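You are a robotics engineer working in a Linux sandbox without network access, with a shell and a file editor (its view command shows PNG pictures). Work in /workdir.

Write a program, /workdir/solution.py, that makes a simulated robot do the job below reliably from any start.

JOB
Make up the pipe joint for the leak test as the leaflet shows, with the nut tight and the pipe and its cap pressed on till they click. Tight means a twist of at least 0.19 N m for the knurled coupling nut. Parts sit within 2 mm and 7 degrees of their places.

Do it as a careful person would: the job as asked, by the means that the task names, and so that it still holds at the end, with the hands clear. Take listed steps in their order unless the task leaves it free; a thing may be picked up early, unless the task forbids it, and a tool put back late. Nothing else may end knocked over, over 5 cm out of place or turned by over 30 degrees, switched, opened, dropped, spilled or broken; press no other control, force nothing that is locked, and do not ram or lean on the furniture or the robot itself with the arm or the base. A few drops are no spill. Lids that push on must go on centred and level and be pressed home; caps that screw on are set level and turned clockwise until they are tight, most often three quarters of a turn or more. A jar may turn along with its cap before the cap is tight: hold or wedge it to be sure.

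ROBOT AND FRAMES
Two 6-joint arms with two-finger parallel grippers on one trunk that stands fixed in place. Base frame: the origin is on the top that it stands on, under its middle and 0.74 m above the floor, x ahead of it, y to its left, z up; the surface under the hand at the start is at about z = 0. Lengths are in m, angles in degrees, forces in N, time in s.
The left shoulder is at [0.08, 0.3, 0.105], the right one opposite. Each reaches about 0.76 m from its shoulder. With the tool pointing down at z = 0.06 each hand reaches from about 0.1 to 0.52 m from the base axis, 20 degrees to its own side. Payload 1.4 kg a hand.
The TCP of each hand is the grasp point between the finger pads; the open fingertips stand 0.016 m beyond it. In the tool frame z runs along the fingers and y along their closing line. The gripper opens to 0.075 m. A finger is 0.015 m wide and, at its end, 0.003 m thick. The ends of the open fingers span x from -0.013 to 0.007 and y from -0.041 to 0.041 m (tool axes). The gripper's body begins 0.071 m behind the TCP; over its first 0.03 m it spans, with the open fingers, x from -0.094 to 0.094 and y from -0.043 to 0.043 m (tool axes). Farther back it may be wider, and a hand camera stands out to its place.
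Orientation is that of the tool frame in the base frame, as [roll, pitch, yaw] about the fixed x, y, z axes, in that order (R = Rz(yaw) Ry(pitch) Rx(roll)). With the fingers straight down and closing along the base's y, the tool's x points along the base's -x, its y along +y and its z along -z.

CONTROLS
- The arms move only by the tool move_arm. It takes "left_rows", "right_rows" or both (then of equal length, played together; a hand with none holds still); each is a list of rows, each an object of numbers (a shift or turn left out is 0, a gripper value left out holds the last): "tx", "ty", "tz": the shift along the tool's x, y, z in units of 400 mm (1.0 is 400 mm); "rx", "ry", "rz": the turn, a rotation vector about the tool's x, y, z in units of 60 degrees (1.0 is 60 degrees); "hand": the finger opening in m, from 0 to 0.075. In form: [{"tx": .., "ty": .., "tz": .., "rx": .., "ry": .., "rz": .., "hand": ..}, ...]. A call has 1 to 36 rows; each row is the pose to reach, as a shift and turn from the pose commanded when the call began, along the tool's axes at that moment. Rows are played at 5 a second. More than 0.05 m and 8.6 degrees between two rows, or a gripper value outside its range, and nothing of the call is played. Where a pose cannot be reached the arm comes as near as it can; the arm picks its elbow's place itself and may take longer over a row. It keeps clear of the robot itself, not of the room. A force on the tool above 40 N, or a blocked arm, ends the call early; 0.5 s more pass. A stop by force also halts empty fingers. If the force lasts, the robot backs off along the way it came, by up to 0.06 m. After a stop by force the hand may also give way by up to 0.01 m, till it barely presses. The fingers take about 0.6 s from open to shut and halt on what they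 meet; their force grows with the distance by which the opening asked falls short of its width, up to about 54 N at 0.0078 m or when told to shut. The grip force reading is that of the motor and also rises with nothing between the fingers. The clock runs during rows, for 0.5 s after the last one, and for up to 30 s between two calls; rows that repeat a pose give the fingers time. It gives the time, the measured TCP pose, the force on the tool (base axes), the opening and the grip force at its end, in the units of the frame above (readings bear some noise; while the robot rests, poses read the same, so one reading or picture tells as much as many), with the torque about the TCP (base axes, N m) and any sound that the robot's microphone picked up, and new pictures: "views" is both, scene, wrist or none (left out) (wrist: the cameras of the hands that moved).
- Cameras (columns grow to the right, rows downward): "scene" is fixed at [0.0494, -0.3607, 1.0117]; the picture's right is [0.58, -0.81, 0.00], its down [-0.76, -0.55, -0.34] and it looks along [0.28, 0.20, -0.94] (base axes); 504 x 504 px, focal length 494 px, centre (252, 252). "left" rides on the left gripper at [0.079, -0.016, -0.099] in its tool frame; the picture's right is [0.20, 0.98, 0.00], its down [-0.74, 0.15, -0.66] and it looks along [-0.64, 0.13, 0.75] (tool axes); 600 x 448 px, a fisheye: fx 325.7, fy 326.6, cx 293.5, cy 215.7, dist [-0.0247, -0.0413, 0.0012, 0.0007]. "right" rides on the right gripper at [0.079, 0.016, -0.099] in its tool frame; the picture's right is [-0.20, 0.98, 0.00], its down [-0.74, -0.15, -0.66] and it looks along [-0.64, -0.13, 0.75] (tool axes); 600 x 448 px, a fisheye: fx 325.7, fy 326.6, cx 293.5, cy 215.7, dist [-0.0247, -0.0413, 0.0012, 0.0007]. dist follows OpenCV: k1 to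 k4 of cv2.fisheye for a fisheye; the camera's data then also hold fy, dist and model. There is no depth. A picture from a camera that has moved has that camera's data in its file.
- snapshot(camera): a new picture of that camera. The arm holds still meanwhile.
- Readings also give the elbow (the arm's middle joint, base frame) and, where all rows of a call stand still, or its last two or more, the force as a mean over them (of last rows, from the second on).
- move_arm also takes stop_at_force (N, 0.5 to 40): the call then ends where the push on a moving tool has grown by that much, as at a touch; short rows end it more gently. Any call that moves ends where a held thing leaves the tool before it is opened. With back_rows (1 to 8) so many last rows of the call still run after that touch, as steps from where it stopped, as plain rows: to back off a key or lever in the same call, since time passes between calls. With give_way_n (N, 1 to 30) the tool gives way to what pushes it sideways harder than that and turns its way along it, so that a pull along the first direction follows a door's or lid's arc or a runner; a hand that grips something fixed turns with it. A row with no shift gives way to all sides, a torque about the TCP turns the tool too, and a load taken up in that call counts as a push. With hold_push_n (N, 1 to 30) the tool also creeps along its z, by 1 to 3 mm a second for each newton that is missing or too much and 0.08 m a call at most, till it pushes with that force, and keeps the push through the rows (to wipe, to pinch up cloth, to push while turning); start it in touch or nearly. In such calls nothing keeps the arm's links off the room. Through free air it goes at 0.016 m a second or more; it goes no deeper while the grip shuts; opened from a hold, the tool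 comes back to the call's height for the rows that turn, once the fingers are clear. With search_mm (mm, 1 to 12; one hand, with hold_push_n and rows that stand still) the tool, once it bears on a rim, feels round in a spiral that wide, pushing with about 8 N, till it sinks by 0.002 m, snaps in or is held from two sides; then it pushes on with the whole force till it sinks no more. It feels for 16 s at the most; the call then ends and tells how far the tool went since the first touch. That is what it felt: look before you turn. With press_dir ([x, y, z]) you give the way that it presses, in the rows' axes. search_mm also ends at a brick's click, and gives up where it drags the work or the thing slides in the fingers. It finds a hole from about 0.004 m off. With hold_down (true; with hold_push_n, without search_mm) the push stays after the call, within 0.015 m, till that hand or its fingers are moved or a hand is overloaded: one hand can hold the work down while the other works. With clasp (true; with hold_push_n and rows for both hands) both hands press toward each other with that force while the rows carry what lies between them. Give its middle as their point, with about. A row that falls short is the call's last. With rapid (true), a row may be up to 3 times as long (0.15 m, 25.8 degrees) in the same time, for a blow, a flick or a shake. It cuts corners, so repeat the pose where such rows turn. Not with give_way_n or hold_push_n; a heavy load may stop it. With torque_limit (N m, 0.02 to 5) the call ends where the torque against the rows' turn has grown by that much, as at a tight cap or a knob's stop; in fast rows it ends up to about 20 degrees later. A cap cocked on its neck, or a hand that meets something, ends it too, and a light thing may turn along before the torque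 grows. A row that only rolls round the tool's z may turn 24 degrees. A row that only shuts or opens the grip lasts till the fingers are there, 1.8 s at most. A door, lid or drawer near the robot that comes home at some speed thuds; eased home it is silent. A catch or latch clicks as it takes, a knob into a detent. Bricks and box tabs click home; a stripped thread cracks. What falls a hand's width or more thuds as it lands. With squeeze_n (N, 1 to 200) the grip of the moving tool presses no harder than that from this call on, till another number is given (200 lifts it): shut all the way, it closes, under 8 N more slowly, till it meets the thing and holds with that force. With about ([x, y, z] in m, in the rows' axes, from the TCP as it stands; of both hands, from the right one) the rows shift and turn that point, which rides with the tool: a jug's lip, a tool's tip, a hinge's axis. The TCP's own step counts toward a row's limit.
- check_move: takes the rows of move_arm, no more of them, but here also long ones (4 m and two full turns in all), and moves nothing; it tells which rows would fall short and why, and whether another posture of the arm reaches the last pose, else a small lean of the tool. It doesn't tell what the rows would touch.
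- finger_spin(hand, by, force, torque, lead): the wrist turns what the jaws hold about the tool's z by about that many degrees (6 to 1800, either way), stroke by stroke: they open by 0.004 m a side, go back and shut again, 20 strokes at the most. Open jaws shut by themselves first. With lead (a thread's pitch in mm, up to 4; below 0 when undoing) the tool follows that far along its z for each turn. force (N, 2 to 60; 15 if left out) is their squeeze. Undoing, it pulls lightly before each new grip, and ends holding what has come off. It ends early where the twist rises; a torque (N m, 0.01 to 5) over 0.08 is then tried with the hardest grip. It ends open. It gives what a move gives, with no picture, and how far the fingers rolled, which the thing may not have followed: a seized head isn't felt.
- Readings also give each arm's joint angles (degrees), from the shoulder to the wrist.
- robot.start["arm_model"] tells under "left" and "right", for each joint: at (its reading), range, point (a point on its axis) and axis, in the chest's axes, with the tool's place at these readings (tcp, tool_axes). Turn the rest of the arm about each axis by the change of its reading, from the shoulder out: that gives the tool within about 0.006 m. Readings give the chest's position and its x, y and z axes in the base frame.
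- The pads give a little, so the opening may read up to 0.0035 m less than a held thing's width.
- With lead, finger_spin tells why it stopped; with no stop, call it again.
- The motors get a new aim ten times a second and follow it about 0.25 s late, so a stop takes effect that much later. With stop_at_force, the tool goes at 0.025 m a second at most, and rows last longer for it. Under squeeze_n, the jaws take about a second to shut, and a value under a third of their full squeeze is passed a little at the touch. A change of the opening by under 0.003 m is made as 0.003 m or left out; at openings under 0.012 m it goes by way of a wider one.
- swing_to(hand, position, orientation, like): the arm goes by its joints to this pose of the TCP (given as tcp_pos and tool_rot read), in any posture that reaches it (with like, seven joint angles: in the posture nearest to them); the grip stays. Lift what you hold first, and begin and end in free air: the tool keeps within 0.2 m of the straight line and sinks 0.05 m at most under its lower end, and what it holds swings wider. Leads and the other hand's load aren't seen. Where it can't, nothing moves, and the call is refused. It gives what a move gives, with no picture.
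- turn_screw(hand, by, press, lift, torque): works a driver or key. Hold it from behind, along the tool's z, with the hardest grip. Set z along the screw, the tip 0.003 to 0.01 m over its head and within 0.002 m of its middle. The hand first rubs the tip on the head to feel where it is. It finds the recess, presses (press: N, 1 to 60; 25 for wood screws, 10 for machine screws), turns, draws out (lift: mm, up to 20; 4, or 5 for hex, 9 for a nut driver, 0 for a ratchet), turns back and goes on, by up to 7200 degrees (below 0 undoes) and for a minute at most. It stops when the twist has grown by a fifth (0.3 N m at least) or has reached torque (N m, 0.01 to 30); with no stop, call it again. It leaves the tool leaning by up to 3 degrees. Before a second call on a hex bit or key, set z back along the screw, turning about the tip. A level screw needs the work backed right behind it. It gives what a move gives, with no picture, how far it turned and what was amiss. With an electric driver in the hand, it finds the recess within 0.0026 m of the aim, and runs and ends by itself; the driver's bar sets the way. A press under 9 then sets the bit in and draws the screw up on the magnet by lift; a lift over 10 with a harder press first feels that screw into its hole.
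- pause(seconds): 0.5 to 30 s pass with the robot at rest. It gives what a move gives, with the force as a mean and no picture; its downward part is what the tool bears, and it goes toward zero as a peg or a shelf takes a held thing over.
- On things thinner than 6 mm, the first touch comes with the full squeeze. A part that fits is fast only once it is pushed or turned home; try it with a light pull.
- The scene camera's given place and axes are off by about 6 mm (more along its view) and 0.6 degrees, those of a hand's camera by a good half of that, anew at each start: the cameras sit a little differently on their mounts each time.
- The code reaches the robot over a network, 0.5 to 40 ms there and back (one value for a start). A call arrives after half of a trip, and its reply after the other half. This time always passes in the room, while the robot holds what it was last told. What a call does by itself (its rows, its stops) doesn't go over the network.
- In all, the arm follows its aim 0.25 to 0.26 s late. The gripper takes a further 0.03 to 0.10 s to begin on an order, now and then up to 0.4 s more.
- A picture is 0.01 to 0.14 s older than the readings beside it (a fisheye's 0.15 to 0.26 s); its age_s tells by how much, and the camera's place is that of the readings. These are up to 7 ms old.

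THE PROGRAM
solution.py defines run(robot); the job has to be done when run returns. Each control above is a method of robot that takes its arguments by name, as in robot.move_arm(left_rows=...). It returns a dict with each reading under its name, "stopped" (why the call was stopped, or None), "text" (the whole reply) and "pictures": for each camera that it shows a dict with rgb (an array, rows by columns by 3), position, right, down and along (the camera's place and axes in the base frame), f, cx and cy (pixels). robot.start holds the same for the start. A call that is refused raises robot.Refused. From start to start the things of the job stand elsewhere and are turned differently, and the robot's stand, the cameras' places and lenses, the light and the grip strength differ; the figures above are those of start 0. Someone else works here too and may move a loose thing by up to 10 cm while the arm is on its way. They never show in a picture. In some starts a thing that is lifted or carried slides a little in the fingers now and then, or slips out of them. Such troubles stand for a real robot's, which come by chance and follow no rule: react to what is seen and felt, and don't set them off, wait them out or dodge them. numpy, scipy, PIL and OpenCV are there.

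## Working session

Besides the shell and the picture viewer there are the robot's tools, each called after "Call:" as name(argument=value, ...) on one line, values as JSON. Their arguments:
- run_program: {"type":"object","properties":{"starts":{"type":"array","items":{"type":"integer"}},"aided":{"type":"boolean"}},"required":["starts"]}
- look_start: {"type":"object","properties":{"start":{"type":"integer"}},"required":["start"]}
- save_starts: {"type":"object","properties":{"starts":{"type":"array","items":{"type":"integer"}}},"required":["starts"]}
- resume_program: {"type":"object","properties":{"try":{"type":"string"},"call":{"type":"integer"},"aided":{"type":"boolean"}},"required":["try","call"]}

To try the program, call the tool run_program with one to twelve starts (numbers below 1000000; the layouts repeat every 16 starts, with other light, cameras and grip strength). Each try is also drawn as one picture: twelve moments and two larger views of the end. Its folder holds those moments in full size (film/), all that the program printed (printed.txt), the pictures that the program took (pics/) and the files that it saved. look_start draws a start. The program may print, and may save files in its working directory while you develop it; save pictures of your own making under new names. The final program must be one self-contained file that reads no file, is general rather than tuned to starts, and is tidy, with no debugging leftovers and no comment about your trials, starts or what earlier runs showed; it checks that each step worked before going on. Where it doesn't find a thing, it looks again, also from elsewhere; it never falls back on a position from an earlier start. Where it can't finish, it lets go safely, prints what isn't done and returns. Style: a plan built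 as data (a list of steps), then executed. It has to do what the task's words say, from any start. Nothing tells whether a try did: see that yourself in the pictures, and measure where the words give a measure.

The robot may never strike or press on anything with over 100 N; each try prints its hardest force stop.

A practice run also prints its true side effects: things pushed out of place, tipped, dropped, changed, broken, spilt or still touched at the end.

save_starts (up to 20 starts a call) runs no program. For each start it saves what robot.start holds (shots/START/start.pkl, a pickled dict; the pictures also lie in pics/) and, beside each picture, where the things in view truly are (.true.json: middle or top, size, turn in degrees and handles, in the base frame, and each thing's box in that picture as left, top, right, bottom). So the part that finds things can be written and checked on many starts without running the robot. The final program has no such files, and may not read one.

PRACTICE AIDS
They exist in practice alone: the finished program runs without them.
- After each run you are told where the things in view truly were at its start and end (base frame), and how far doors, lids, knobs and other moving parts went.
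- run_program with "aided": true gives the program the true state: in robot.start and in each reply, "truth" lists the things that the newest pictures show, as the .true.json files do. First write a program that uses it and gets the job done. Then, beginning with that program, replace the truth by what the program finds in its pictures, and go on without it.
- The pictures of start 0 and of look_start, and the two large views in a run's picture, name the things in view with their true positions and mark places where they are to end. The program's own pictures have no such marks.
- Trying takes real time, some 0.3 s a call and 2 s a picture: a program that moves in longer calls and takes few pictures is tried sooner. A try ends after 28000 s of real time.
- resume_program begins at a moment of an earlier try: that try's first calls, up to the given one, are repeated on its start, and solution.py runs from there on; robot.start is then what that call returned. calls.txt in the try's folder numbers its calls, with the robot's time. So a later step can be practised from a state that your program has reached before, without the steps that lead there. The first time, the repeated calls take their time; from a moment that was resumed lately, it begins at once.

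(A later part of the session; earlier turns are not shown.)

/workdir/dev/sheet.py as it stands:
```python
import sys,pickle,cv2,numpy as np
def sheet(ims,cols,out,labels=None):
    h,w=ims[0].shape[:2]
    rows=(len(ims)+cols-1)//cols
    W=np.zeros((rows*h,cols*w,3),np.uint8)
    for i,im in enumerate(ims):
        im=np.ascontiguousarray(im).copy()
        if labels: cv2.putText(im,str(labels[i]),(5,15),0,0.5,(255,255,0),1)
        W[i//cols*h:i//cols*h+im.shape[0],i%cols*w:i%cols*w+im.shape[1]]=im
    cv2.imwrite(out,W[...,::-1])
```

```bash
cd /workdir/src; cat h_joint.py
```

```text
# ---------------------------------------------------------------- making up the joint

class Seat:
    """How a part goes on. Heights are those of its foot over the table (mm), forces are in N.

    It enters at mouth, leaves the fingers at release and ends at home. A tight fit needs force from the start;
    no push is harder than most. The fingertips, opened by tips, can push on its face (mm over its foot).
    """

    def __init__(self, mouth, release, home, face, tips, force=0, most=26, clicks=False, covers=None):
        self.mouth, self.release, self.home, self.face, self.tips = np.array([mouth, release, home, face, tips]) * MM
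        self.force, self.most, self.clicks, self.covers = force, most, clicks, covers


SEATS = {
    "pipe": Seat(85, 42, 40, face=120, tips=21, most=4, clicks=True),
    "thrust ring": Seat(159, 87, 75, face=12, tips=27.5, force=10, most=18),
    "grip ring": Seat(160, 92, 87, face=13, tips=27.5, most=12),
    "nut": Seat(160, 76, 76, face=42, tips=29, most=8, covers="grip ring"),
    "liner": Seat(160, 144, 136.5, face=27, tips=17, force=10),
    "cap": Seat(162, 140, 138, face=34, tips=20, most=4, clicks=True, covers="liner"),
}
SEAL_ON_RIM, NUT_DOWN = 0.1587, 0.067
# The twist on the nut as the motors read it (N m); that includes the joints' friction.
TIGHT = 0.45
# Where a part is tried against its mouth: outward from the arm's base, and to the left.
PECKS = np.array([(0, 0), (0, 0), (0.9, 0), (-0.9, 0), (0, 0.8), (0, -0.8), (1.8, 0), (-1.8, 0), (0.9, 0.8),
                  (-0.9, -0.8), (0.9, -0.8), (-0.9, 0.8)]) * MM


class Job(Picker):
    def __init__(self, robot):
        super().__init__(robot)
        self.heights = {}  # how high the parts that are on the joint stand

    # ---- steering along the joint's axis

    @property
    def axis(self):
        """The foot of the joint's axis: that of the pipe, once it is in."""
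        if "pipe" in self.done:
            return self.scene["pipe"].pose @ Pose(-SEATS["pipe"].home * UP)
        return self.scene["stand"].pose

    @property
    def steered(self):
        """In the tool frame: the foot of the held part, or else the point between the fingertips."""
        return self.scene[self.held].pose if self.held else Pose([0.004, 0, TIP], facing(0, 15).T)

    def aim(self, height, offset=(0, 0)):
        """The tool's pose that puts the steered point at that height, square to the axis."""
        local, base = self.steered, self.axis
        heading = self.hand.heading_of(base.p)
        R = facing(heading, self.held_tilt if self.held else 15)
        R = aligning(R @ local.axis, base.axis) @ R
        return Pose(base(height * UP) + turn(heading * DEG * UP) @ [*offset, 0] - R @ local.p, R)

    def upright(self, height, tilt=0):
        """The tool's pose with the TCP at that height on the axis."""
        return Pose(self.axis(height * UP), facing(self.hand.heading_of(self.axis.p), tilt))

    def on_axis(self, point):
        """Where a point is against the axis: outward from the arm's base, to the left, and up."""
        base = self.axis
        height = (point - base.p) @ base.axis
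        return turn(-self.hand.heading_of(base.p) * DEG * UP) @ (point - base(height * UP)) + height * UP

    @property
    def place(self):
        return self.on_axis(self.hand.tool(self.steered.p))

    def bring(self, height, offset=(0, 0), **options):
        """Eases the steered point to a place on the axis, and returns where it has got to."""
        self.hand.ease(self.aim(height, offset), steady=self.steered.p, **options)
        self.scene.look()
        if self.held and self.held != "seal" and not self.hand.holds(PARTS[self.held].width):
            raise Trouble(f"the {self.held} slipped out")
        return self.place

    def hover(self, height, offset=(0, 0), within=0.5 * MM):
        """Like bring, but tries again, a little less particular each time, till the place is hit."""
        lag = self.hand.lag
        for ease in (1, 1, 1.3, 1.6, 2, 2.4, 2.8):
            if np.linalg.norm((self.bring(height, offset) - [*offset, height]) * [1, 1, 0.25]) < ease * within:
                return
        self.hand.lag = lag

    # ---- setting on

    def check_held(self):
        if not self.look_at_held():
            raise Trouble(f"the {self.held} slipped out")
        if not self.handy:
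            self.set_down()
            raise Trouble("the part has shifted too far in the fingers")

    def fetch(self, name, height):
        """Picks a part up and carries it to that height over the joint."""
        if self.held not in (None, name):
            self.set_down()
        if not self.held:
            self.pick(name)
        self.hand.sounds = ""
        for _ in range(3):
            self.travel(self.aim(height))
            self.check_held()
            if np.linalg.norm(self.place - height * UP) < 0.01:
                break
        if self.scene["pipe" if "pipe" in self.done else "stand"].match < 0.2:
            self.done.remove("stand")
            raise Trouble("the stand is not where it was")

    def thread(self):
        """Feels the held part into its mouth."""
        seat = SEATS[self.held]
        for count, offset in enumerate(PECKS):
            if count % 3 == 1:
                self.hand.move(self.aim(seat.mouth + 0.012), step=0.005)
                self.check_held()
            self.hover(seat.mouth + 0.003, offset)
            place = self.bring(seat.mouth - 0.006, offset, step=0.0015, free=False)
            if place[2] > seat.mouth - 0.003 and seat.force:
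                place = self.bring(seat.mouth - 0.006, offset, step=0.0015, free=False, force=14)
            if place[2] < seat.mouth - 0.003:
                return
        raise Trouble(f"the {self.held} would not go on")

    def slide(self, floor, force, most):
        """Pushes down to that height with as much force as it takes, up to most; returns the height reached."""
        height = self.place[2]
        while height > floor + MM and force <= most:
            goal = max(floor, height - 0.016)
            height, before = self.bring(goal, shake=2.5, free=False, force=force)[2], height
            force = force + 4 if before - height < (before - goal) / 2 else max(0.0, min(force + 2, self.hand.force[2]))
        return self.bring(height, free=False)[2]

    def press(self):
        """Presses the held part down ever harder, till it clicks."""
        hand, rest = self.hand, self.hand.read
        for force in (3, 6, 10, 15, 20, 25, 30, 34):
            pressing = hand.loaded(rest, force)
            hand.play(between(hand.command, pressing, 0.003, 1 * DEG) + [pressing])
            rest = Pose(np.r_[rest.p[:2], hand.read.p[2]], rest.R)
            if hand.clicked:
                break
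        hand.play(between(hand.command, rest, 0.005, 2 * DEG))

    def set_on(self, name):
        """Takes a part that is threaded on down to its seat, or near it, and lets it go."""
        seat = SEATS[name]
        self.heights[name] = self.place[2]
        self.scene.drop(seat.covers)
        self.heights[name] = self.slide(seat.release, seat.force, seat.most)
        if seat.clicks:
            self.press()
        self.let_go()
        if seat.force:
            self.tamp(name)

    def tamp(self, name):
        """Pushes a part that is on the joint home with the fingertips."""
        seat = SEATS[name]
        self.hover(self.heights[name] + seat.face + 0.005, within=0.8 * MM)
        self.hand.grip(seat.tips)
        self.bring(self.heights[name] + seat.face - 0.002, step=0.002, free=False)
        height = self.slide(seat.home + seat.face, 8, 26 if seat.force else seat.most)
        if seat.clicks:
            self.press()
        self.hand.move(self.aim(height + 0.006), step=0.003)
        self.hand.grip(0.05)
        self.heights[name] = height - seat.face

    # ---- checking

    def view_joint(self, height):
        self.look_from(self.beside(self.scene["stand"].pose.p, 0.03, height, 15))

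    def measure(self, name, low, high):
        """Looks for a part on the axis between two heights; returns how high it stands, or None."""
        scene, base = self.scene, self.scene["stand"].pose
        scene.drop(name)
        self.heights.pop(name, None)
        self.view_joint(max(0.2, high + SHAPES[name].height + 0.025))
        others = scene.stand_ins()
        fits = [Thing(name, base @ Pose(height * UP), spread(0.3, 3, 0.5)) for height in np.arange(low, high, 0.003)]
        for fit in fits:
            scene.view.refine(fit, (4, 3, 2), others)
        best = max(fits, key=lambda fit: fit.match * fit.support)
        if best.match > 0.45:
            thing = scene.put(name, Thing(name, base @ Pose(base.inv()(best.pose.p) * UP), spread(0.3, 1.5, 0.4)))
            scene.refit((3, 2, 2))
            self.heights[name] = base.inv()(thing.pose.p)[2]
        return self.heights.get(name)

    def confirm(self, name, home):
        height = self.measure(name, home, home + 0.016)
        if height is None or abs(height - home) > 2.5 * MM:
            raise Trouble(f"the {name} is not in its place")

    def push_again(self, name):
        """If an earlier try left the part on the joint, pushes it home and says so."""
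        seat = SEATS[name]
        if not self.held and name in self.left_at and name not in self.heights:
            self.measure(name, seat.home, seat.mouth)
        if name not in self.heights:
            return False
        self.travel(self.aim(self.heights[name] + seat.face + 0.015))
        self.tamp(name)
        return True

    def sees_seal_on_rim(self):
        """Whether the seal lies on the pipe's rim or hangs cocked around it."""
        scene = self.scene
        scene.drop("seal")
        self.view_joint(0.2)
        middle, others = self.axis((SEAL_ON_RIM + 0.003) * UP), scene.stand_ins()
        poses = [self.axis @ Pose(SEAL_ON_RIM * UP)]
        poses += [(hinge(middle, lean) @ poses[0]).shifted(-0.003 * UP) for lean in circle(22 * DEG, 0, 12)]
        fits = [Thing("seal", pose, spread(2, 0.6 if pose is poses[0] else 2, 5)) for pose in poses]
        for fit in fits:
            scene.view.refine(fit, (8, 5, 3, 2, 2), others)
        best = max(fits, key=lambda fit: fit.match * fit.support * (1.15 if fit is fits[0] else 1))
        if best.match > 0.45 and np.linalg.norm((best.pose(0.003 * UP) - middle)[:2]) < 0.006:
            scene.put("seal", best)
        return "seal" in scene

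    # ---- the steps

    def find_stand(self, name):
        hand, scene = self.hand, self.scene
        if not self.held:
            scene.look()
            hand.move(hand.tool.shifted(0.06 * UP), opening=WIDE)
        for n in [name, *self.done]:
            scene.drop(n)
        for lookout in LOOKOUTS[name]:
            self.look_from(self.lookout(*lookout))
            if scene.find(name):
                if "pipe" in self.done:
                    home = scene[name].pose @ Pose(SEATS["pipe"].home * UP)
                    scene.put("pipe", Thing("pipe", home, spread(3, 0.5, 0.4)))
                for view in ((0.03, 0.16, 10), (0.02, 0.15, 28), (0.02, 0.15, 15, 35)):
                    self.look_from(self.beside(scene[name].pose.p, *view))
                if scene.sees(name):
                    return
        raise Trouble("the stand was not found")

    def fit(self, name):
        seat = SEATS[name]
        if not self.push_again(name):
            self.fetch(name, seat.mouth + 0.015)
            self.thread()
            self.set_on(name)
        if seat.clicks and not self.hand.clicked:
            raise Trouble(f"the {name} did not click")
        self.confirm(name, seat.home)

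    def lay_seal(self, name):
        if not self.held and name in self.left_at and self.sees_seal_on_rim():
            return
        self.fetch(name, PIPE_TOP + 0.015)
        self.hover(PIPE_TOP + 0.002)
        self.bring(SEAL_ON_RIM - 0.3 * MM, step=0.0015, free=False)
        self.let_go()
        if not self.sees_seal_on_rim():
            raise Trouble("the seal did not stay on the pipe")

    def push_over_rim(self, offset):
        """With the held thrust ring, pushes the seal over the pipe's rim and follows it onto the pipe."""
        for force in (20, 24, 27, 30):
            self.hover(PIPE_TOP + 0.0055, offset)
            height = self.bring(PIPE_TOP + 0.001, offset / 2, shake=2.5, free=False, force=force)[2]
            if height < PIPE_TOP - 0.007:
                return
            self.hand.move(self.aim(PIPE_TOP + 0.005), self.aim(PIPE_TOP + 0.02), step=0.005)
            self.check_held()
            self.hover(PIPE_TOP + 0.0055)
            if self.bring(PIPE_TOP - 0.003, step=0.0015, free=False)[2] < PIPE_TOP + 0.001:
                break
            offset = offset / 2
        self.thread()

    def drive_seal(self, name):
        """Pushes the seal onto the pipe with the thrust ring, and both down into the socket."""
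        if not self.push_again(name):
            offset = np.zeros(2)
            if "seal" in self.scene:
                offset = self.on_axis(self.grip_point("seal"))[:2] * 0.7
            self.fetch(name, PIPE_TOP + 0.02)
            self.scene.drop("seal")
            self.push_over_rim(offset)
            self.set_on(name)
        if abs(self.heights[name] - SEATS[name].home) > 0.004:
            raise Trouble("the seal and the thrust ring did not go home")

    def roll(self, middle, angle, push=0.0):
        """Rolls the tool to an angle from its middle pose, bearing down a little; returns the angle read."""
        hand = self.hand
        start = rotvec((middle.inv() @ hand.command).R)[2] / DEG
        angles = np.linspace(start, angle, int(abs(angle - start) / 8) + 2)[1:]
        hand.play([middle @ Pose(push * UP, turn(a * DEG * UP)) for a in np.r_[angles, angle]])
        return rotvec((middle.inv() @ hand.read).R)[2] / DEG

    def tighten(self, _):
        """Turns the nut clockwise, stroke by stroke, till the twist has risen."""
        hand = self.hand
        hand.move(self.upright(0.185, 12), self.upright(0.13, 5), self.upright(0.107), step=0.015, opening=WIDE)
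        self.scene.look()
        hand.ease(self.upright(0.107))
        middle, stiff, tight = hand.command, 0, False
        for _ in range(12):
            hand.grip(0.066, rows=2)
            aim = angle = self.roll(middle, -80)
            hand.grip(0, rows=3)
            while aim < 75 and not tight:
                aim += 4 if hand.torque[2] > 0.14 or stiff else 20
                angle = self.roll(middle, aim, 0.004)
                stiff += hand.torque[2] > 0.3
                tight = hand.torque[2] >= TIGHT or stiff >= 7
            if tight:
                break
        self.roll(middle, angle)
        hand.grip(WIDE)
        self.roll(middle, 0)
        hand.move(self.upright(0.13, 5), self.upright(0.185, 12), step=0.015)
        if not tight:
            raise Trouble("the nut did not come tight")
        self.confirm("nut", NUT_DOWN)

    def retire(self, _=None):
        """Takes the hand away, empty."""
        if self.held:
            self.set_down()
        self.travel(*self.raised([self.lookout(-22, 0.24, 0.23, 15)]))

    def recover(self):
        """After a trouble: leaves a part that is on the joint there, and gives up one that has gone."""
        if self.held and (self.held in self.heights or not self.look_at_held()):
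            self.let_go()
        if not self.held:
            self.hand.grip(WIDE)


# ---------------------------------------------------------------- the plan

Step = namedtuple("Step", "name action text")
PLAN = [
    Step("stand", Job.find_stand, "find the stand"),
    Step("pipe", Job.fit, "press the pipe into the socket till it clicks"),
    Step("seal", Job.lay_seal, "lay the seal on the pipe"),
    Step("thrust ring", Job.drive_seal, "push the seal home with the thrust ring"),
    Step("grip ring", Job.fit, "put the grip ring on"),
    Step("nut", Job.fit, "set the nut on"),
    Step("tight nut", Job.tighten, "screw the nut tight"),
    Step("liner", Job.fit, "push the liner into the pipe"),
    Step("cap", Job.fit, "press the cap on till it clicks"),
    Step("hand", Job.retire, "take the hand away"),
]
TRIES = 4


def execute(job, plan):
    """Does the first step that is not done, again and again; returns the steps that are left."""
    failures = Counter()
    while True:
        left = [step for step in plan if step.name not in job.done]
        if not left or failures[left[0].name] == TRIES:
            return left
        step = left[0]
        try:
            step.action(job, step.name)
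            job.done.append(step.name)
        except (Trouble, job.hand.robot.Refused) as trouble:
            print(f"Trouble with the step '{step.text}': {trouble}.")
            failures[step.name] += 1
            job.recover()


def run(robot):
    job = Job(robot)
    left = execute(job, PLAN)
    if left:
        job.retire()
        print("Not done: " + "; ".join(step.text for step in left) + ".")
    else:
        print("The joint is made up: pipe and cap have clicked, and the nut is tight.")
```

```bash
cd /workdir/dev; cat build.py harness.py x13.py x14.py j.py
```

```text
import glob,sys
src=''.join(open(f).read() for f in sorted(glob.glob('/workdir/src/[a-z]_*.py')))
open('/workdir/dev/sol.py','w').write(src)
if len(sys.argv)>1 and sys.argv[1]=='final': open('/workdir/solution.py','w').write(src)
else:
    open('/workdir/solution.py','w').write(f'''import sys
sys.path.insert(0,'/workdir/dev')
def run(robot):
    import harness
    harness.main(robot,{sys.argv[1]!r},{sys.argv[2:]!r})
''')
import sys,os,pickle,time,traceback,importlib,re
import numpy as np, cv2
import sol
from sol import *
np.set_printoptions(precision=2,suppress=True,linewidth=200)
LOG=None
def say(*a):
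    print(*a,file=LOG,flush=True)
U=np.array([1e3,1e3,1e3,1/DEG,1/DEG,1/DEG])
class Rec:
    def __init__(s,robot,n=0):
        s.robot=robot;s.start=robot.start;s.Refused=robot.Refused;s.n=n;s.truth={};s.log=[];s.keep(robot.start)
    def keep(s,r):
        for t in r.get('truth',[]) or []: s.truth[t['name']]=t
    def __getattr__(s,name):
        f=getattr(s.robot,name)
        def call(**kw):
            s.n+=1;r=f(**kw);s.keep(r)
            rr=dict(r);rr['pictures']={k:{**v,'rgb':cv2.imencode('.png',np.asarray(v['rgb']))[1]} for k,v in r.get('pictures',{}).items()}
            s.log.append((s.n,name,kw,rr))
            o={k:v for k,v in kw.items() if not k.endswith('rows')};rows=kw.get('right_rows')
            extra=' | '.join(l for l in r.get('text','').split('\n') if l and not re.match(r'(t:|left_|right_|chest|pict|Pict|truth|right joints allow)',l))
            say(f'#{s.n}',name,len(rows) if rows else '',o,('hand %.4f'%rows[-1]['hand']) if rows and 'hand' in rows[-1] else '','t',r.get('t'),r.get('right_tcp_pos'),'F',r.get('right_ft_force'),'T',r.get('right_ft_torque'),'o',r.get('right_opening'),r.get('right_gripper_force'),extra[:400])
            return r
        return call
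REC=None
def truth(name):
    for k,t in REC.truth.items():
        if k.endswith(name) or (name=='liner' and 'liner' in k): return '%s c=%s tilt=%s z=%s size=%s'%(name,np.array(t['centre'])*1e3,t.get('tilt'),np.array(t.get('foot_top_z',0))*1e3,np.array(t['size'])*1e3)
def draw(scene,tag):
    v=scene.view;k=1.5
    im=cv2.resize((255*(v.rgb/255.)**.7).astype(np.uint8),None,fx=k,fy=k,interpolation=cv2.INTER_CUBIC)
    P=scene.belief.in_view(scene.shot,v,scene.things.values())
    for t,p in P.items():
        v.blind=v.rim if t.held else v.rim|v.hand
        e,uv,n=v.outline(p,P.values())
        if len(e)<2: continue
        s,w=v.find_edges(e,uv,n,2)
        for u,ss,ww in zip(uv,s,w):
            cv2.circle(im,tuple(np.round(((u+.5)*k-.5)*16).astype(int)),8,(0,255,0) if ww>0.2 and abs(ss)<1 else (255,0,255),-1,cv2.LINE_AA,4)
    cv2.putText(im,f'{REC.n} {tag}',(5,20),0,.6,(255,255,0),2)
    cv2.imwrite(f'ov_{REC.n:03d}.jpg',im[:520,:,::-1],[cv2.IMWRITE_JPEG_QUALITY,90])
def report(scene,tag=''):
    say('   look',tag,'slack',scene.shot.slack*U,' '.join(f'{n}:{t.match:.2f}/{t.support:.0f}' for n,t in scene.things.items() if t.support>0))
    draw(scene,tag)
def checkpoint(state,tag):
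    h=state.hand;r=h.robot;h.robot=None;v=state.scene.view;state.scene.view=None
    pickle.dump((state,REC.n,REC.truth),open(f'cp_{tag}.pkl','wb'));h.robot=r;state.scene.view=v
    say('== checkpoint',tag,'call',REC.n)
def restore(path):
    state,REC.n,REC.truth=pickle.load(open('/workdir/runs/'+path,'rb'));state.hand.robot=REC
    if isinstance(state.scene.fingertips,Thing): state.scene.fingertips=[state.scene.fingertips]
    return state
def main(robot,script,args):
    global LOG,REC
    LOG=open('log.txt','w');REC=Rec(robot)
    try:
        name,_,fn=script.partition('.')
        getattr(importlib.import_module(name),fn or 'run')(REC,*args)
    except Exception:
        say(traceback.format_exc());print(traceback.format_exc()[-600:])
    pickle.dump((robot.start,REC.log),open('log.pkl','wb'))

class Replay:
    """Gives back the replies of a recorded run."""
    class Refused(Exception): pass
    def __init__(s,run):
        s.start,s.calls=pickle.load(open(f'/workdir/runs/{run}/log.pkl','rb'));s.i=0
    def __getattr__(s,name):
        def call(**kw):
            r=dict(s.calls[s.i][3]);s.i+=1
            r['pictures']={k:{**v,'rgb':cv2.imdecode(v['rgb'],1)} for k,v in r['pictures'].items()}
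            return r
        return call
"""from a snapshot of an unaided try: x13.run START LAST DONE..."""
from harness import *
import j,harness as H
def run(robot,start,last,*done):
    st=pickle.load(open(f'/workdir/shots/{start}/start.pkl','rb'))
    r=robot.pause(seconds=0.5)
    robot.start={**st,**r,'pictures':robot.snapshot(camera='right')['pictures']}
    job=j.start(robot);job.done=[d.replace('_',' ') for d in done]
    left=execute(job,[j.logged(k,s) for k,s in enumerate(PLAN) if k<=int(last)])
    print('left',[s.name for s in left])
"""flat seal picks"""
from harness import *
import j,harness as H
def T():
    t=H.REC.truth['rubber seal'];return '(%.0f %.0f %.0f t%d) %s'%(*np.array(t['centre'])*1e3,t['tilt'],np.array(t['size'])*1e3)
def run(robot,*sets):
    job=j.start(robot,'069_start91/cp_n67.pkl');hand,sc=job.hand,job.scene
    for s in sets:
        pinch,push,tilt=map(float,s.split(','))
        swing=-45
        if 'seal' not in sc: job.left_at['seal']=np.array(H.REC.truth['rubber seal']['centre']);job.locate('seal')
        if slant(sc['seal'].pose)>10: print('not flat');return
        if not job.straddle('seal',swing,tilt): print(s,'no straddle');sc.drop('seal');job.back_off();continue
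        z0=hand.tool(FINGER)[:,2].min()
        if push:
            hand.ease(job.grasp_pose('seal',swing,tilt).shifted(-push*MM*UP),free=False);sc.look()
        z1=hand.tool(FINGER)[:,2].min();f=hand.force[2]
        hand.grip(pinch*MM);o=hand.opening;sq=hand.squeeze
        job.take_along('seal');low=hand.command
        hand.play(between(low,low.shifted(0.022*UP),0.002)+[low.shifted(0.022*UP)])
        ok=job.look_at_held();a=T();m=sc['seal'].match;loc=sc['seal'].pose(3*MM*UP)*1e3;ht=job.held_tilt
        b=''
        if ok:
            here=hand.tool;hand.move(here.shifted(0.08*UP),here.shifted([-0.08,0,0.08]),here.shifted(0.08*UP),here);job.look_at_held();b=T()
            hand.ease(job.hand.tool.shifted((0.001-job.underside(hand.tool))*UP),free=False)
        job.let_go();job.back_off()
        print(s,'tips %.1f>%.1f F%.0f o%.1f/%.1f'%(z0*1e3,z1*1e3,f,o*1e3,sq),ok,'%.2f'%m,loc,'%.0f'%ht,a,b[:22])
"""Runs the plan with logging: j.go FIRST LAST [checkpoint]"""
from harness import *
import harness as H, sol
SHORT={'pipe':'marked pipe','nut':'knurled coupling nut','cap':'push-on cap','liner':'pipe liner','seal':'rubber seal'}
def tt(name):
    t=H.REC.truth.get(SHORT.get(name,name))
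    return '' if t is None else 'T(%.0f %.0f z%.0f t%d y%.0f)'%(t['centre'][0]*1e3,t['centre'][1]*1e3,t['foot_top_z'][0]*1e3,t['tilt'],t['yaw'])
JOB=None;NOW=[]
STEP={3:['seal','thrust ring'],7:['liner'],2:['seal']}
def hook():
    if hasattr(Scene,'_hooked'): return
    Scene._hooked=True
    look=Scene.look
    def look2(sc,*a,**k):
        look(sc,*a,**k);j=JOB
        extra=''
        if j and j.held and j.held in sc and 'stand' in sc and ('pipe' in sc or 'pipe' not in j.done):
            l=sc[j.held].pose
            extra='HELD %s loc %s tilt %.1f foot %s %s'%(j.held,l(PARTS[j.held].height*UP)*1e3,angle_between((j.hand.tool@l).axis,UP),j.place*1e3,tt(j.held))
        elif j and 'pipe' in j.done and 'pipe' in sc and np.linalg.norm(j.place[:2])<0.01: extra='TIPS %s'%(j.place*1e3)+' '.join(n[:4]+tt(n) for n in PARTS if n!='pipe' and n in NOW)
        say('    look',' '.join(f'{n[:6]}:{t.match:.2f}/{t.support:.0f}' for n,t in sc.things.items() if t.support>3 and t.kind!='board' and (not (j and j.held) or n in (j.held,'pipe') or j.held=='pipe' and n=='stand')),extra)
        draw(sc,'')
    Scene.look=look2
    def wrap(cls,name):
        f=getattr(cls,name)
        def g(s,*a,**k):
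            r=f(s,*a,**k);say('  >',name,*[x for x in a if isinstance(x,(str,int,float))],'->',r if not isinstance(r,Pose) else '');return r
        setattr(cls,name,g)
    f0=Job.sees_seal_on_rim
    def sor(s):
        r=f0(s);say('  > seal_on_rim',r and s.on_axis(s.scene['seal'].pose(0.003*UP))[:2]*1e3,r and '%.2f'%s.scene['seal'].match,tt('seal'));return r
    Job.sees_seal_on_rim=sor
    for n in ('find',): wrap(Scene,n)
    for n in ('choose_grip','straddle','press','pick','slide','thread','measure','tamp','lift','search','survey','set_down','push_over_rim'): wrap(Job,n)
def start(robot,cp=None):
    global JOB
    hook()
    JOB=restore(cp) if cp else Job(robot)
    return JOB
def logged(k,step):
    def action(job,name):
        say('=====',k,step.text,'lag',job.hand.lag*U);NOW[:]=STEP.get(k,[])
        try: step.action(job,name)
        except Trouble as e:
            say('TROUBLE',e);raise
        job.done.append(name);say('   ',*[n+tt(n) for n in job.done[-2:]]);checkpoint(job,str(k));job.done.pop()
    return step._replace(action=action)
def go(robot,first='0',last='99',cp=None):
    job=start(robot,cp)
    left=execute(job,[logged(k,s) for k,s in enumerate(PLAN) if k<=int(last)])
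    if left: job.retire();print('Not done',[s.name for s in left])
```

```bash
cd /workdir/runs; ls | tail -5; ls 070*; cat 070*/printed.txt; head -80 070*/log.txt | cut -c1-250
```

```text
067_start94
067_start95
067_start96
069_start91
070_start91
calls.txt
film
film.png
log.pkl
log.txt
ov_070.jpg
ov_073.jpg
ov_076.jpg
ov_079.jpg
ov_083.jpg
ov_086.jpg
ov_093.jpg
ov_096.jpg
ov_099.jpg
ov_102.jpg
ov_105.jpg
ov_108.jpg
ov_112.jpg
ov_115.jpg
ov_123.jpg
ov_126.jpg
ov_129.jpg
ov_132.jpg
ov_135.jpg
ov_138.jpg
ov_142.jpg
ov_145.jpg
ov_152.jpg
ov_155.jpg
ov_159.jpg
ov_162.jpg
ov_165.jpg
ov_168.jpg
ov_172.jpg
ov_175.jpg
ov_182.jpg
ov_185.jpg
ov_188.jpg
ov_191.jpg
ov_194.jpg
ov_197.jpg
ov_202.jpg
ov_205.jpg
ov_212.jpg
ov_215.jpg
ov_218.jpg
ov_221.jpg
ov_224.jpg
ov_227.jpg
ov_231.jpg
ov_234.jpg
ov_241.jpg
ov_244.jpg
ov_247.jpg
ov_250.jpg
ov_253.jpg
ov_256.jpg
ov_260.jpg
ov_263.jpg
ov_270.jpg
ov_273.jpg
ov_277.jpg
ov_280.jpg
ov_283.jpg
ov_286.jpg
ov_289.jpg
ov_293.jpg
ov_296.jpg
ov_303.jpg
ov_306.jpg
ov_309.jpg
ov_312.jpg
ov_315.jpg
ov_318.jpg
ov_321.jpg
ov_324.jpg
ov_328.jpg
ov_332.jpg
pics
printed.txt
solution.py
30,0,15 tips 0.0>0.0 F-1 o30.2/1.4 True 0.83 [ 7.32 -0.55 33.96] 14 (327 -38 3 t180) [34. 34.  5.] (327 -38 3 t180) [34. 
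32,2,15 tips 0.1>-0.1 F0 o31.9/1.0 True 0.79 [ 7.2   0.11 30.87] 18 (327 -38 3 t180) [34. 34.  5.] (327 -38 3 t180) [34. 
30,2,15 tips 0.1>0.1 F0 o30.2/1.2 True 0.76 [ 7.62  0.   30.12] 18 (326 -39 3 t180) [34. 34.  5.] (326 -39 3 t180) [34. 
28,2,15 tips 0.4>0.2 F2 o28.0/1.2 True 0.83 [ 6.74  1.14 29.56] 18 (326 -38 3 t180) [34. 34.  5.] (326 -38 3 t180) [34. 
31,3,15 tips 0.2>0.3 F2 o31.1/0.7 True 0.68 [ 7.12 -0.05 29.71] 15 (326 -38 3 t180) [34. 34.  5.] (326 -38 3 t180) [34. 
29,1,15 tips 0.3>0.1 F1 o29.1/0.0 True 0.73 [ 7.3  -0.29 30.43] 15 (326 -39 3 t180) [34. 34.  5.] (326 -39 3 t180) [34. 
26,1,15 tips 0.6>0.5 F2 o26.3/1.3 True 0.72 [ 7.87 -0.76 30.98] 15 (326 -40 3 t180) [34. 34.  5.] (326 -40 3 t180) [34. 
30,2,5 tips -0.2>-0.0 F2 o30.2/0.7 True 0.79 [ 1.32 -0.08 30.91] 4 (324 -42 3 t180) [34. 34.  5.] (324 -42 3 t180) [34. 
30,2,30 tips 0.7>0.5 F2 o30.2/0.7 True 0.83 [14.19 -0.17 26.89] 30 (322 -45 3 t180) [34. 34.  5.] (322 -45 3 t180) [34. 
#68 move_arm 7 {}  t 296.0 [0.3298, -0.0408, 0.0621] F [0.6, 0.0, 2.0] T [-0.04, 0.01, 0.01] o 0.0479 0.0 
#69 pause  {'seconds': 0.5}  t 297.1 [0.3298, -0.0409, 0.062] F [0.4, 0.4, 1.1] T [0.0, 0.02, -0.03] o 0.0479 0.0 
#70 snapshot  {'camera': 'right'}  t None None F None T None o None None taken
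    look stand:0.71/127 pipe:1.00/15 seal:0.96/127 grip r:1.00/19 liner:0.85/48 thrust:0.76/103 
#71 move_arm 11 {} hand 0.0480 t 300.1 [0.3303, -0.0419, 0.0377] F [-0.4, 0.5, 0.4] T [-0.02, 0.01, -0.01] o 0.0479 0.0 
#72 pause  {'seconds': 0.5}  t 301.1 [0.3303, -0.0419, 0.0377] F [-0.1, 0.0, 0.5] T [0.0, -0.01, -0.01] o 0.0479 0.1 
#73 snapshot  {'camera': 'right'}  t None None F None T None o None None taken
    look stand:0.71/62 seal:0.84/127 liner:0.88/50 thrust:0.72/76 
#74 move_arm 14 {}  t 304.7 [0.3325, -0.0426, 0.017] F [-1.1, -0.4, 0.0] T [0.03, -0.02, 0.01] o 0.0479 0.1 
#75 pause  {'seconds': 0.5}  t 305.7 [0.3325, -0.0425, 0.017] F [-1.2, -0.1, 0.2] T [0.0, -0.04, -0.01] o 0.0479 0.1 
#76 snapshot  {'camera': 'right'}  t None None F None T None o None None taken
    look stand:0.39/25 seal:0.59/98 liner:0.89/54 thrust:0.77/51 
#77 move_arm 9 {}  t 308.3 [0.3315, -0.0429, 0.017] F [-0.5, -0.5, -0.2] T [0.03, 0.0, 0.01] o 0.0479 0.0 
#78 pause  {'seconds': 0.5}  t 309.3 [0.3316, -0.0429, 0.017] F [-0.5, -0.2, -0.7] T [0.0, -0.01, 0.0] o 0.0479 0.1 
#79 snapshot  {'camera': 'right'}  t None None F None T None o None None taken
    look stand:0.67/42 seal:0.66/109 liner:0.88/53 thrust:0.76/50 
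  > straddle seal -45 15.0 -> True
#80 move_arm 4 {} hand 0.0300 t 311.1 [0.3315, -0.0431, 0.017] F [-0.6, -0.6, -0.8] T [0.03, -0.02, -0.03] o 0.0302 1.4 
#81 move_arm 12 {}  t 314.0 [0.331, -0.043, 0.0355] F [0.6, -0.2, -1.2] T [0.0, -0.01, -0.02] o 0.03 0.1 
#82 pause  {'seconds': 0.5}  t 315.0 [0.331, -0.043, 0.0355] F [-0.9, -0.4, -1.0] T [0.02, 0.0, 0.03] o 0.03 0.0 
#83 snapshot  {'camera': 'right'}  t None None F None T None o None None taken
    look  HELD seal loc [ 2.68  0.   16.34] tilt 0.4 foot [ 13.35 166.17  17.41] T(327 -38 z0 t180 y84)
#84 move_arm 13 {}  t 320.6 [0.3321, -0.0444, 0.0397] F [1.5, 1.8, 0.7] T [-0.08, -0.01, -0.06] o 0.03 0.1 
#85 pause  {'seconds': 0.5}  t 321.6 [0.332, -0.0444, 0.0396] F [0.8, 1.1, 0.4] T [-0.03, -0.02, -0.03] o 0.03 0.1 
#86 snapshot  {'camera': 'right'}  t None None F None T None o None None taken
    look seal:0.83/125 HELD seal loc [ 8.64 -0.15 38.9 ] tilt 1.4 foot [ 13.94 165.24  -1.58] T(327 -38 z0 t180 y84)
#87 move_arm 11 {}  t 324.6 [0.3326, -0.0434, 0.0406] F [0.8, 0.0, 0.7] T [0.03, 0.02, 0.0] o 0.03 0.1 
#88 move_arm 4 {} hand 0.0460 t 326.2 [0.3326, -0.0436, 0.0405] F [0.9, 0.7, -0.2] T [-0.03, 0.0, 0.03] o 0.0459 0.1 
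#89 move_arm 4 {}  t 327.5 [0.3308, -0.0446, 0.0675] F [-1.3, -1.0, -1.5] T [-0.05, -0.01, 0.02] o 0.0459 0.1 
#90 move_arm 4 {} hand 0.0750 t 329.0 [0.3313, -0.045, 0.0683] F [-0.3, -1.2, -1.2] T [0.01, -0.04, -0.01] o 0.075 0.1 
#91 move_arm 12 {}  t 332.0 [0.2885, -0.086, 0.194] F [-0.9, -0.6, -1.5] T [-0.01, -0.03, 0.0] o 0.075 0.0 
#92 pause  {'seconds': 0.5}  t 333.0 [0.2885, -0.086, 0.194] F [0.3, -0.7, -1.8] T [-0.02, -0.01, -0.02] o 0.075 0.1 
#93 snapshot  {'camera': 'right'}  t None None F None T None o None None taken
    look stand:0.78/94 pipe:0.95/100 grip r:1.00/55 liner:0.89/34 thrust:0.80/12 
  > find seal -> True
#94 move_arm 5 {}  t 344.9 [0.3096, -0.0672, 0.1702] F [0.8, 0.3, 1.4] T [0.01, 0.0, -0.08] o 0.075 0.0 
#95 pause  {'seconds': 0.5}  t 346.0 [0.3096, -0.0672, 0.1702] F [-0.9, 1.0, 0.7] T [-0.03, -0.01, 0.01] o 0.075 0.0 
#96 snapshot  {'camera': 'right'}  t None None F None T None o None None taken
    look stand:0.78/65 pipe:0.92/58 grip r:1.00/60 liner:0.90/38 thrust:0.51/24 seal:1.00/82 
  > search seal -> True
#97 move_arm 12 {}  t 349.2 [0.3307, -0.0425, 0.0638] F [0.3, 1.2, 0.7] T [0.02, 0.04, 0.03] o 0.075 0.2 
#98 pause  {'seconds': 0.5}  t 350.2 [0.3306, -0.0425, 0.0638] F [0.0, -0.4, 1.2] T [0.01, 0.02, 0.03] o 0.075 0.0 
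#99 snapshot  {'camera': 'right'}  t None None F None T None o None None taken
    look stand:0.73/112 pipe:0.94/15 liner:0.88/49 thrust:0.76/102 seal:1.00/133 
#100 move_arm 11 {} hand 0.0480 t 353.2 [0.3301, -0.0436, 0.0379] F [-1.1, -1.0, -0.2] T [0.04, -0.01, 0.01] o 0.0479 0.1 
#101 pause  {'seconds': 0.5}  t 354.2 [0.3301, -0.0436, 0.0379] F [-0.4, -1.0, -1.1] T [0.0, -0.02, -0.01] o 0.0479 0.2 
#102 snapshot  {'camera': 'right'}  t None None F None T None o None None taken
    look stand:0.72/63 liner:0.87/48 thrust:0.74/71 seal:0.77/115 
#103 move_arm 14 {}  t 357.9 [0.3305, -0.043, 0.0169] F [-0.4, 0.3, 0.9] T [0.03, 0.01, -0.01] o 0.0479 0.0 
#104 pause  {'seconds': 0.5}  t 358.9 [0.3305, -0.043, 0.0169] F [-0.7, -0.4, 0.3] T [0.05, -0.04, -0.01] o 0.0479 0.1 
#105 snapshot  {'camera': 'right'}  t None None F None T None o None None taken
    look stand:0.59/37 liner:0.89/52 thrust:0.75/50 seal:0.67/109 
  > straddle seal -45 15.0 -> True
#106 move_arm 9 {}  t 361.4 [0.3305, -0.0426, 0.0168] F [-0.1, -0.6, -0.3] T [-0.01, 0.0, 0.01] o 0.0479 0.0 
#107 pause  {'seconds': 0.5}  t 362.5 [0.3305, -0.0426, 0.0168] F [0.3, -1.1, 0.4] T [-0.03, -0.02, 0.03] o 0.0479 0.3 
#108 snapshot  {'camera': 'right'}  t None None F None T None o None None taken
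    look stand:0.60/38 liner:0.86/51 thrust:0.72/49 seal:0.69/112 
#109 move_arm 4 {} hand 0.0320 t 364.2 [0.3305, -0.0425, 0.0168] F [-0.8, -0.8, 0.3] T [-0.01, -0.01, 0.05] o 0.0319 1.0 
#110 move_arm 12 {}  t 367.2 [0.3303, -0.0445, 0.0328] F [-3.4, -3.6, -0.7] T [0.06, -0.07, -0.02] o 0.0319 0.0 
#111 pause  {'seconds': 0.5}  t 368.2 [0.3303, -0.0442, 0.0331] F [-0.4, -0.1, -0.7] T [-0.01, -0.02, -0.04] o 0.0319 0.1 
#112 snapshot  {'camera': 'right'}  t None None F None T None o None None taken
    look seal:0.03/4 HELD seal loc [ 2.97  0.   15.38] tilt 0.3 foot [ 11.81 166.11  16.27] T(327 -38 z0 t180 y84)
#113 move_arm 13 {}  t 373.9 [0.3308, -0.0436, 0.0369] F [-0.4, -0.2, 0.1] T [-0.05, -0.04, -0.02] o 0.0319 0.1 
#114 pause  {'seconds': 0.5}  t 374.9 [0.3308, -0.0437, 0.0369] F [0.2, 0.4, 0.1] T [0.01, -0.02, -0.05] o 0.0319 0.1 
#115 snapshot  {'camera': 'right'}  t None None F None T None o None None taken
    look seal:0.85/127 HELD seal loc [ 8.2  -0.86 34.55] tilt 0.5 foot [ 12.04 165.87   0.18] T(327 -38 z0 t180 y84)
#116 move_arm 10 {}  t 377.7 [0.3313, -0.0431, 0.0366] F [-0.7, -0.2, 0.2] T [-0.03, 0.0, 0.0] o 0.0319 0.1 
#117 move_arm 4 {} hand 0.0460 t 379.2 [0.3315, -0.0434, 0.0365] F [0.5, 0.6, -0.1] T [0.02, -0.02, 0.02] o 0.0459 0.0 
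#118 move_arm 5 {}  t 380.7 [0.3305, -0.0452, 0.0636] F [0.6, 0.1, -0.9] T [0.02, 0.0, 0.02] o 0.0459 0.1 
#119 move_arm 4 {} hand 0.0750 t 382.2 [0.3306, -0.0452, 0.0636] F [0.8, -0.4, -0.1] T [0.05, -0.01, -0.02] o 0.075 0.1 
#120 move_arm 12 {}  t 385.2 [0.2885, -0.0843, 0.1964] F [-2.5, -2.3, -3.1] T [0.03, -0.02, -0.05] o 0.075 0.0 
#121 pause  {'seconds': 0.5}  t 386.2 [0.2881, -0.084, 0.1965] F [-1.0, -0.9, -0.8] T [0.01, -0.01, 0.01] o 0.075 0.1 
#122 pause  {'seconds': 0.5}  t 387.2 [0.2881, -0.0839, 0.1966] F [-0.9, -0.8, -0.8] T [0.0, -0.02, -0.01] o 0.075 0.1 
#123 snapshot  {'camera': 'right'}  t None None F None T None o None None taken
    look stand:0.78/92 pipe:0.96/100 grip r:1.00/55 liner:0.84/32 
  > find seal -> True
#124 move_arm 5 {}  t 399.0 [0.3086, -0.065, 0.1703] F [-0.3, 0.3, 1.2] T [-0.05, 0.0, -0.01] o 0.075 0.1 
#125 pause  {'seconds': 0.5}  t 400.0 [0.3086, -0.065, 0.1702] F [0.4, 0.7, 0.4] T [-0.05, 0.0, -0.05] o 0.075 0.2 
#126 snapshot  {'camera': 'right'}  t None None F None T None o None None taken
    look stand:0.79/59 pipe:0.98/53 grip r:1.00/60 liner:0.90/38 thrust:0.55/23 seal:1.00/81 
```

```bash
cd /workdir/dev; cat ov.py pc.py tl.py l2.py hy.py
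```

```text
import sys,glob,cv2,os
from sheet import sheet
d=sorted(glob.glob('/workdir/runs/%03d_start%s'%(int(sys.argv[1].split('_')[0]),sys.argv[1].split('_')[1] if '_' in sys.argv[1] else '*')))[0]
a=sys.argv[2:];crop=False;raw=False
if a and a[0]=='c': crop=True;a=a[1:]
fs=[f'{d}/ov_{int(n):03d}.jpg' for n in a] or sorted(glob.glob(d+'/ov_*.jpg'))[-6:]
ims=[cv2.imread(f)[...,::-1] for f in fs]
if crop: sheet([i[100:500,250:650] for i in ims],4,'/workdir/pics/o.png',[os.path.basename(f) for f in fs])
else: sheet([cv2.resize(i,None,fx=.85,fy=.85,interpolation=cv2.INTER_AREA) for i in ims],2,'/workdir/pics/o.png')
import sys,glob,cv2
from sheet import sheet
d=sorted(glob.glob('/workdir/runs/%03d_start%s'%(int(sys.argv[1].split('_')[0]),sys.argv[1].split('_')[1])))[0]
a,b=int(sys.argv[2]),int(sys.argv[3])
fs=[f for f in sorted(glob.glob(d+'/pics/*_right.png')) if a<=int(f.split('/')[-1].split('_')[0])<=b]
full=len(sys.argv)>4
ims=[cv2.imread(f)[...,::-1] for f in fs]
ims=[cv2.resize(i,None,fx=.55,fy=.55,interpolation=cv2.INTER_AREA) if full else i[90:330,170:430] for i in ims]
sheet(ims,5,'/workdir/pics/o.png',[f.split('/')[-1] for f in fs])
import sys,pickle,glob,numpy as np
run=sorted(glob.glob('/workdir/runs/%03d_start%s'%(int(sys.argv[1].split('_')[0]),sys.argv[1].split('_')[1])))[0]
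st,L=pickle.load(open(run+'/log.pkl','rb'));a,b=int(sys.argv[3]),int(sys.argv[4]);last=None
for n,name,kw,r in L:
    if a<=n<=b and name=='move_arm':
        t=[t for t in r.get('truth',[]) if t['name'].endswith(sys.argv[2])]
        s='(%.0f %.0f %.0f t%d y%.0f)'%(*np.array(t[0]['centre'])*1e3,t[0]['tilt'],t[0]['yaw']) if t else ''
        if s!=last: print(n,np.round(np.array(r['right_tcp_pos'])*1e3),np.round(r['right_tool_rot']),np.round(r['right_ft_force']),'o%.1f'%(r['right_opening']*1e3),s)
        last=s
import sys,re,glob,os
# compact log: l2.py RUN [first last]
d=sorted(glob.glob('/workdir/runs/%03d_start%s'%(int(sys.argv[1].split('_')[0]),sys.argv[1].split('_')[1] if '_' in sys.argv[1] else '*')))[0]
a,b=(int(sys.argv[2]),int(sys.argv[3])) if sys.argv[2:] else (0,9999)
n=a if a==0 else 0;out=[]
for l in open(d+'/log.txt'):
    l=l.rstrip()
    m=re.match(r'#(\d+) ',l)
    if m: n=int(m.group(1))
    if not a<=n<=b: continue
    if m and re.match(r'#\d+ (pause|snapshot)',l) and 'heard' not in l: 
        if 'snapshot' in l and out: out[-1]+=' @%d'%n
        continue
    if m:
        l=re.sub(r"'views': 'wrist',? ?| t [\d.]+|; the commanded pose is now the measured one|move_arm ",'',l).replace('{}','')
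        l=re.sub(r' T \[\S+, \S+, (\S+)\]',lambda m:' Tz'+m.group(1) if abs(float(m.group(1)))>0.14 and os.environ.get('TZ_') else '',l)
        l=re.sub(r"snapshot.*",'snap',l)
        l=re.sub(r'\[(-?0\.\d+), (-?0\.\d+), (-?0\.\d+)\] F',lambda m:'z%.1f F'%(float(m.group(3))*1e3),l)
        l=re.sub(r' F \[(\S+), (\S+), (\S+)\]',lambda m:' F%.0f,%.0f,%.0f'%tuple(map(float,m.groups())),l)
        l=re.sub(r' o (\S+) (\S+)',lambda m:' o%.1f/%.0f'%(float(m.group(1))*1e3,float(m.group(2))),l)
        l=re.sub(r'hand (0\.\d+)',lambda m:'h%.1f'%(float(m.group(1))*1e3),l)
        out.append(re.sub(' +',' ',l))
    elif l.strip().startswith('look') and out and '|' not in out[-1][-3:]:
        l=re.sub(r'(\w{3})[\w ]*:(\d\.\d\d)/(\d+)',r'\1\2/\3',l.strip()[4:]).replace('0.','.').replace('HELD ','')
        l=re.sub(r'(-?\d*\.\d)\d+(?=[ \]])',r'\1',l)
        out[-1]+=' |'+re.sub(' +',' ',l)
    else: out.append(l[:200])
print('\n'.join(out))
"""Offline: replay RUN_START with the code it ran (solNN.py must equal sol.py) up to the look at call N and save the state: hy.py RUN_START N..."""
import sys,os,glob,pickle
import harness as H, j
from harness import *
run=sorted(glob.glob('/workdir/runs/%03d_start%s'%(int(sys.argv[1].split('_')[0]),sys.argv[1].split('_')[1])))[0]
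os.chdir(run);H.LOG=open('/dev/null','w');marks=[int(a) for a in sys.argv[2:]]
rp=Replay(os.path.basename(run));H.REC=Rec(rp)
cps=[(pickle.load(open(f,'rb'))[1],f) for f in glob.glob('cp_[0-9].pkl')]
cps=[c for c in cps if c[0]<min(marks)]
if cps:
    job=restore(os.path.basename(run)+'/'+max(cps)[1]);rp.i=H.REC.n
else: job=Job(H.REC)
look=Scene.look
def look2(sc,*a,**k):
    look(sc,*a,**k)
    if H.REC.n in marks:
        checkpoint(job,'n%d'%H.REC.n);print('saved',H.REC.n,job.held,job.done)
        if H.REC.n==max(marks): sys.exit()
Scene.look=look2
execute(job,PLAN)
```

```bash
cd /workdir/dev; python ov.py 70_91 c 76 79 83 86 252 256 260 263 2>&1 | tail -1; python ov.py 70_91 c 79 83 250 253 256 260 263 286; grep -n "hand 0.026" -A6 -B8 /workdir/runs/070_start91/log.txt | cut -c1-200
```

```text
TypeError: 'NoneType' object is not subscriptable
253-#252 pause  {'seconds': 0.5}  t 627.4 [0.3291, -0.045, 0.0169] F [-1.3, -1.3, -0.4] T [0.01, 0.03, 0.04] o 0.0479 0.0 
254-#253 snapshot  {'camera': 'right'}  t None None F None T None o None None taken
255-    look stand:0.41/26 liner:0.89/52 thrust:0.74/49 seal:0.63/104 
256-  > straddle seal -45 15.0 -> True
257-#254 move_arm 9 {}  t 630.0 [0.3294, -0.0448, 0.0169] F [0.6, 1.3, 1.4] T [-0.06, 0.01, 0.0] o 0.0479 0.1 
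258-#255 pause  {'seconds': 0.5}  t 631.0 [0.3294, -0.0448, 0.0169] F [0.2, 1.6, 2.0] T [-0.07, 0.0, 0.02] o 0.0479 0.1 
259-#256 snapshot  {'camera': 'right'}  t None None F None T None o None None taken
260-    look stand:0.39/24 liner:0.89/53 thrust:0.75/50 seal:0.80/134 
261:#257 move_arm 4 {} hand 0.0260 t 632.9 [0.3293, -0.046, 0.0168] F [0.6, 1.4, 1.6] T [-0.1, 0.0, 0.04] o 0.0263 1.3 
262-#258 move_arm 12 {}  t 635.8 [0.3292, -0.0461, 0.0323] F [-0.9, -0.3, -0.7] T [-0.03, -0.03, -0.04] o 0.0258 0.0 
263-#259 pause  {'seconds': 0.5}  t 636.8 [0.3292, -0.046, 0.0323] F [-0.8, 0.3, -1.0] T [0.02, -0.04, -0.01] o 0.0258 0.1 
264-#260 snapshot  {'camera': 'right'}  t None None F None T None o None None taken
265-    look  HELD seal loc [ 3.73  0.   15.86] tilt 0.4 foot [  9.7  165.03  14.89] T(326 -40 z0 t180 y74)
266-#261 move_arm 13 {}  t 642.8 [0.3284, -0.0474, 0.0376] F [0.0, 0.9, 0.5] T [-0.03, 0.0, 0.01] o 0.0258 0.0 
267-#262 pause  {'seconds': 0.5}  t 643.8 [0.3284, -0.0474, 0.0376] F [-0.3, 0.2, 1.6] T [-0.03, 0.01, -0.01] o 0.0258 0.1 
```

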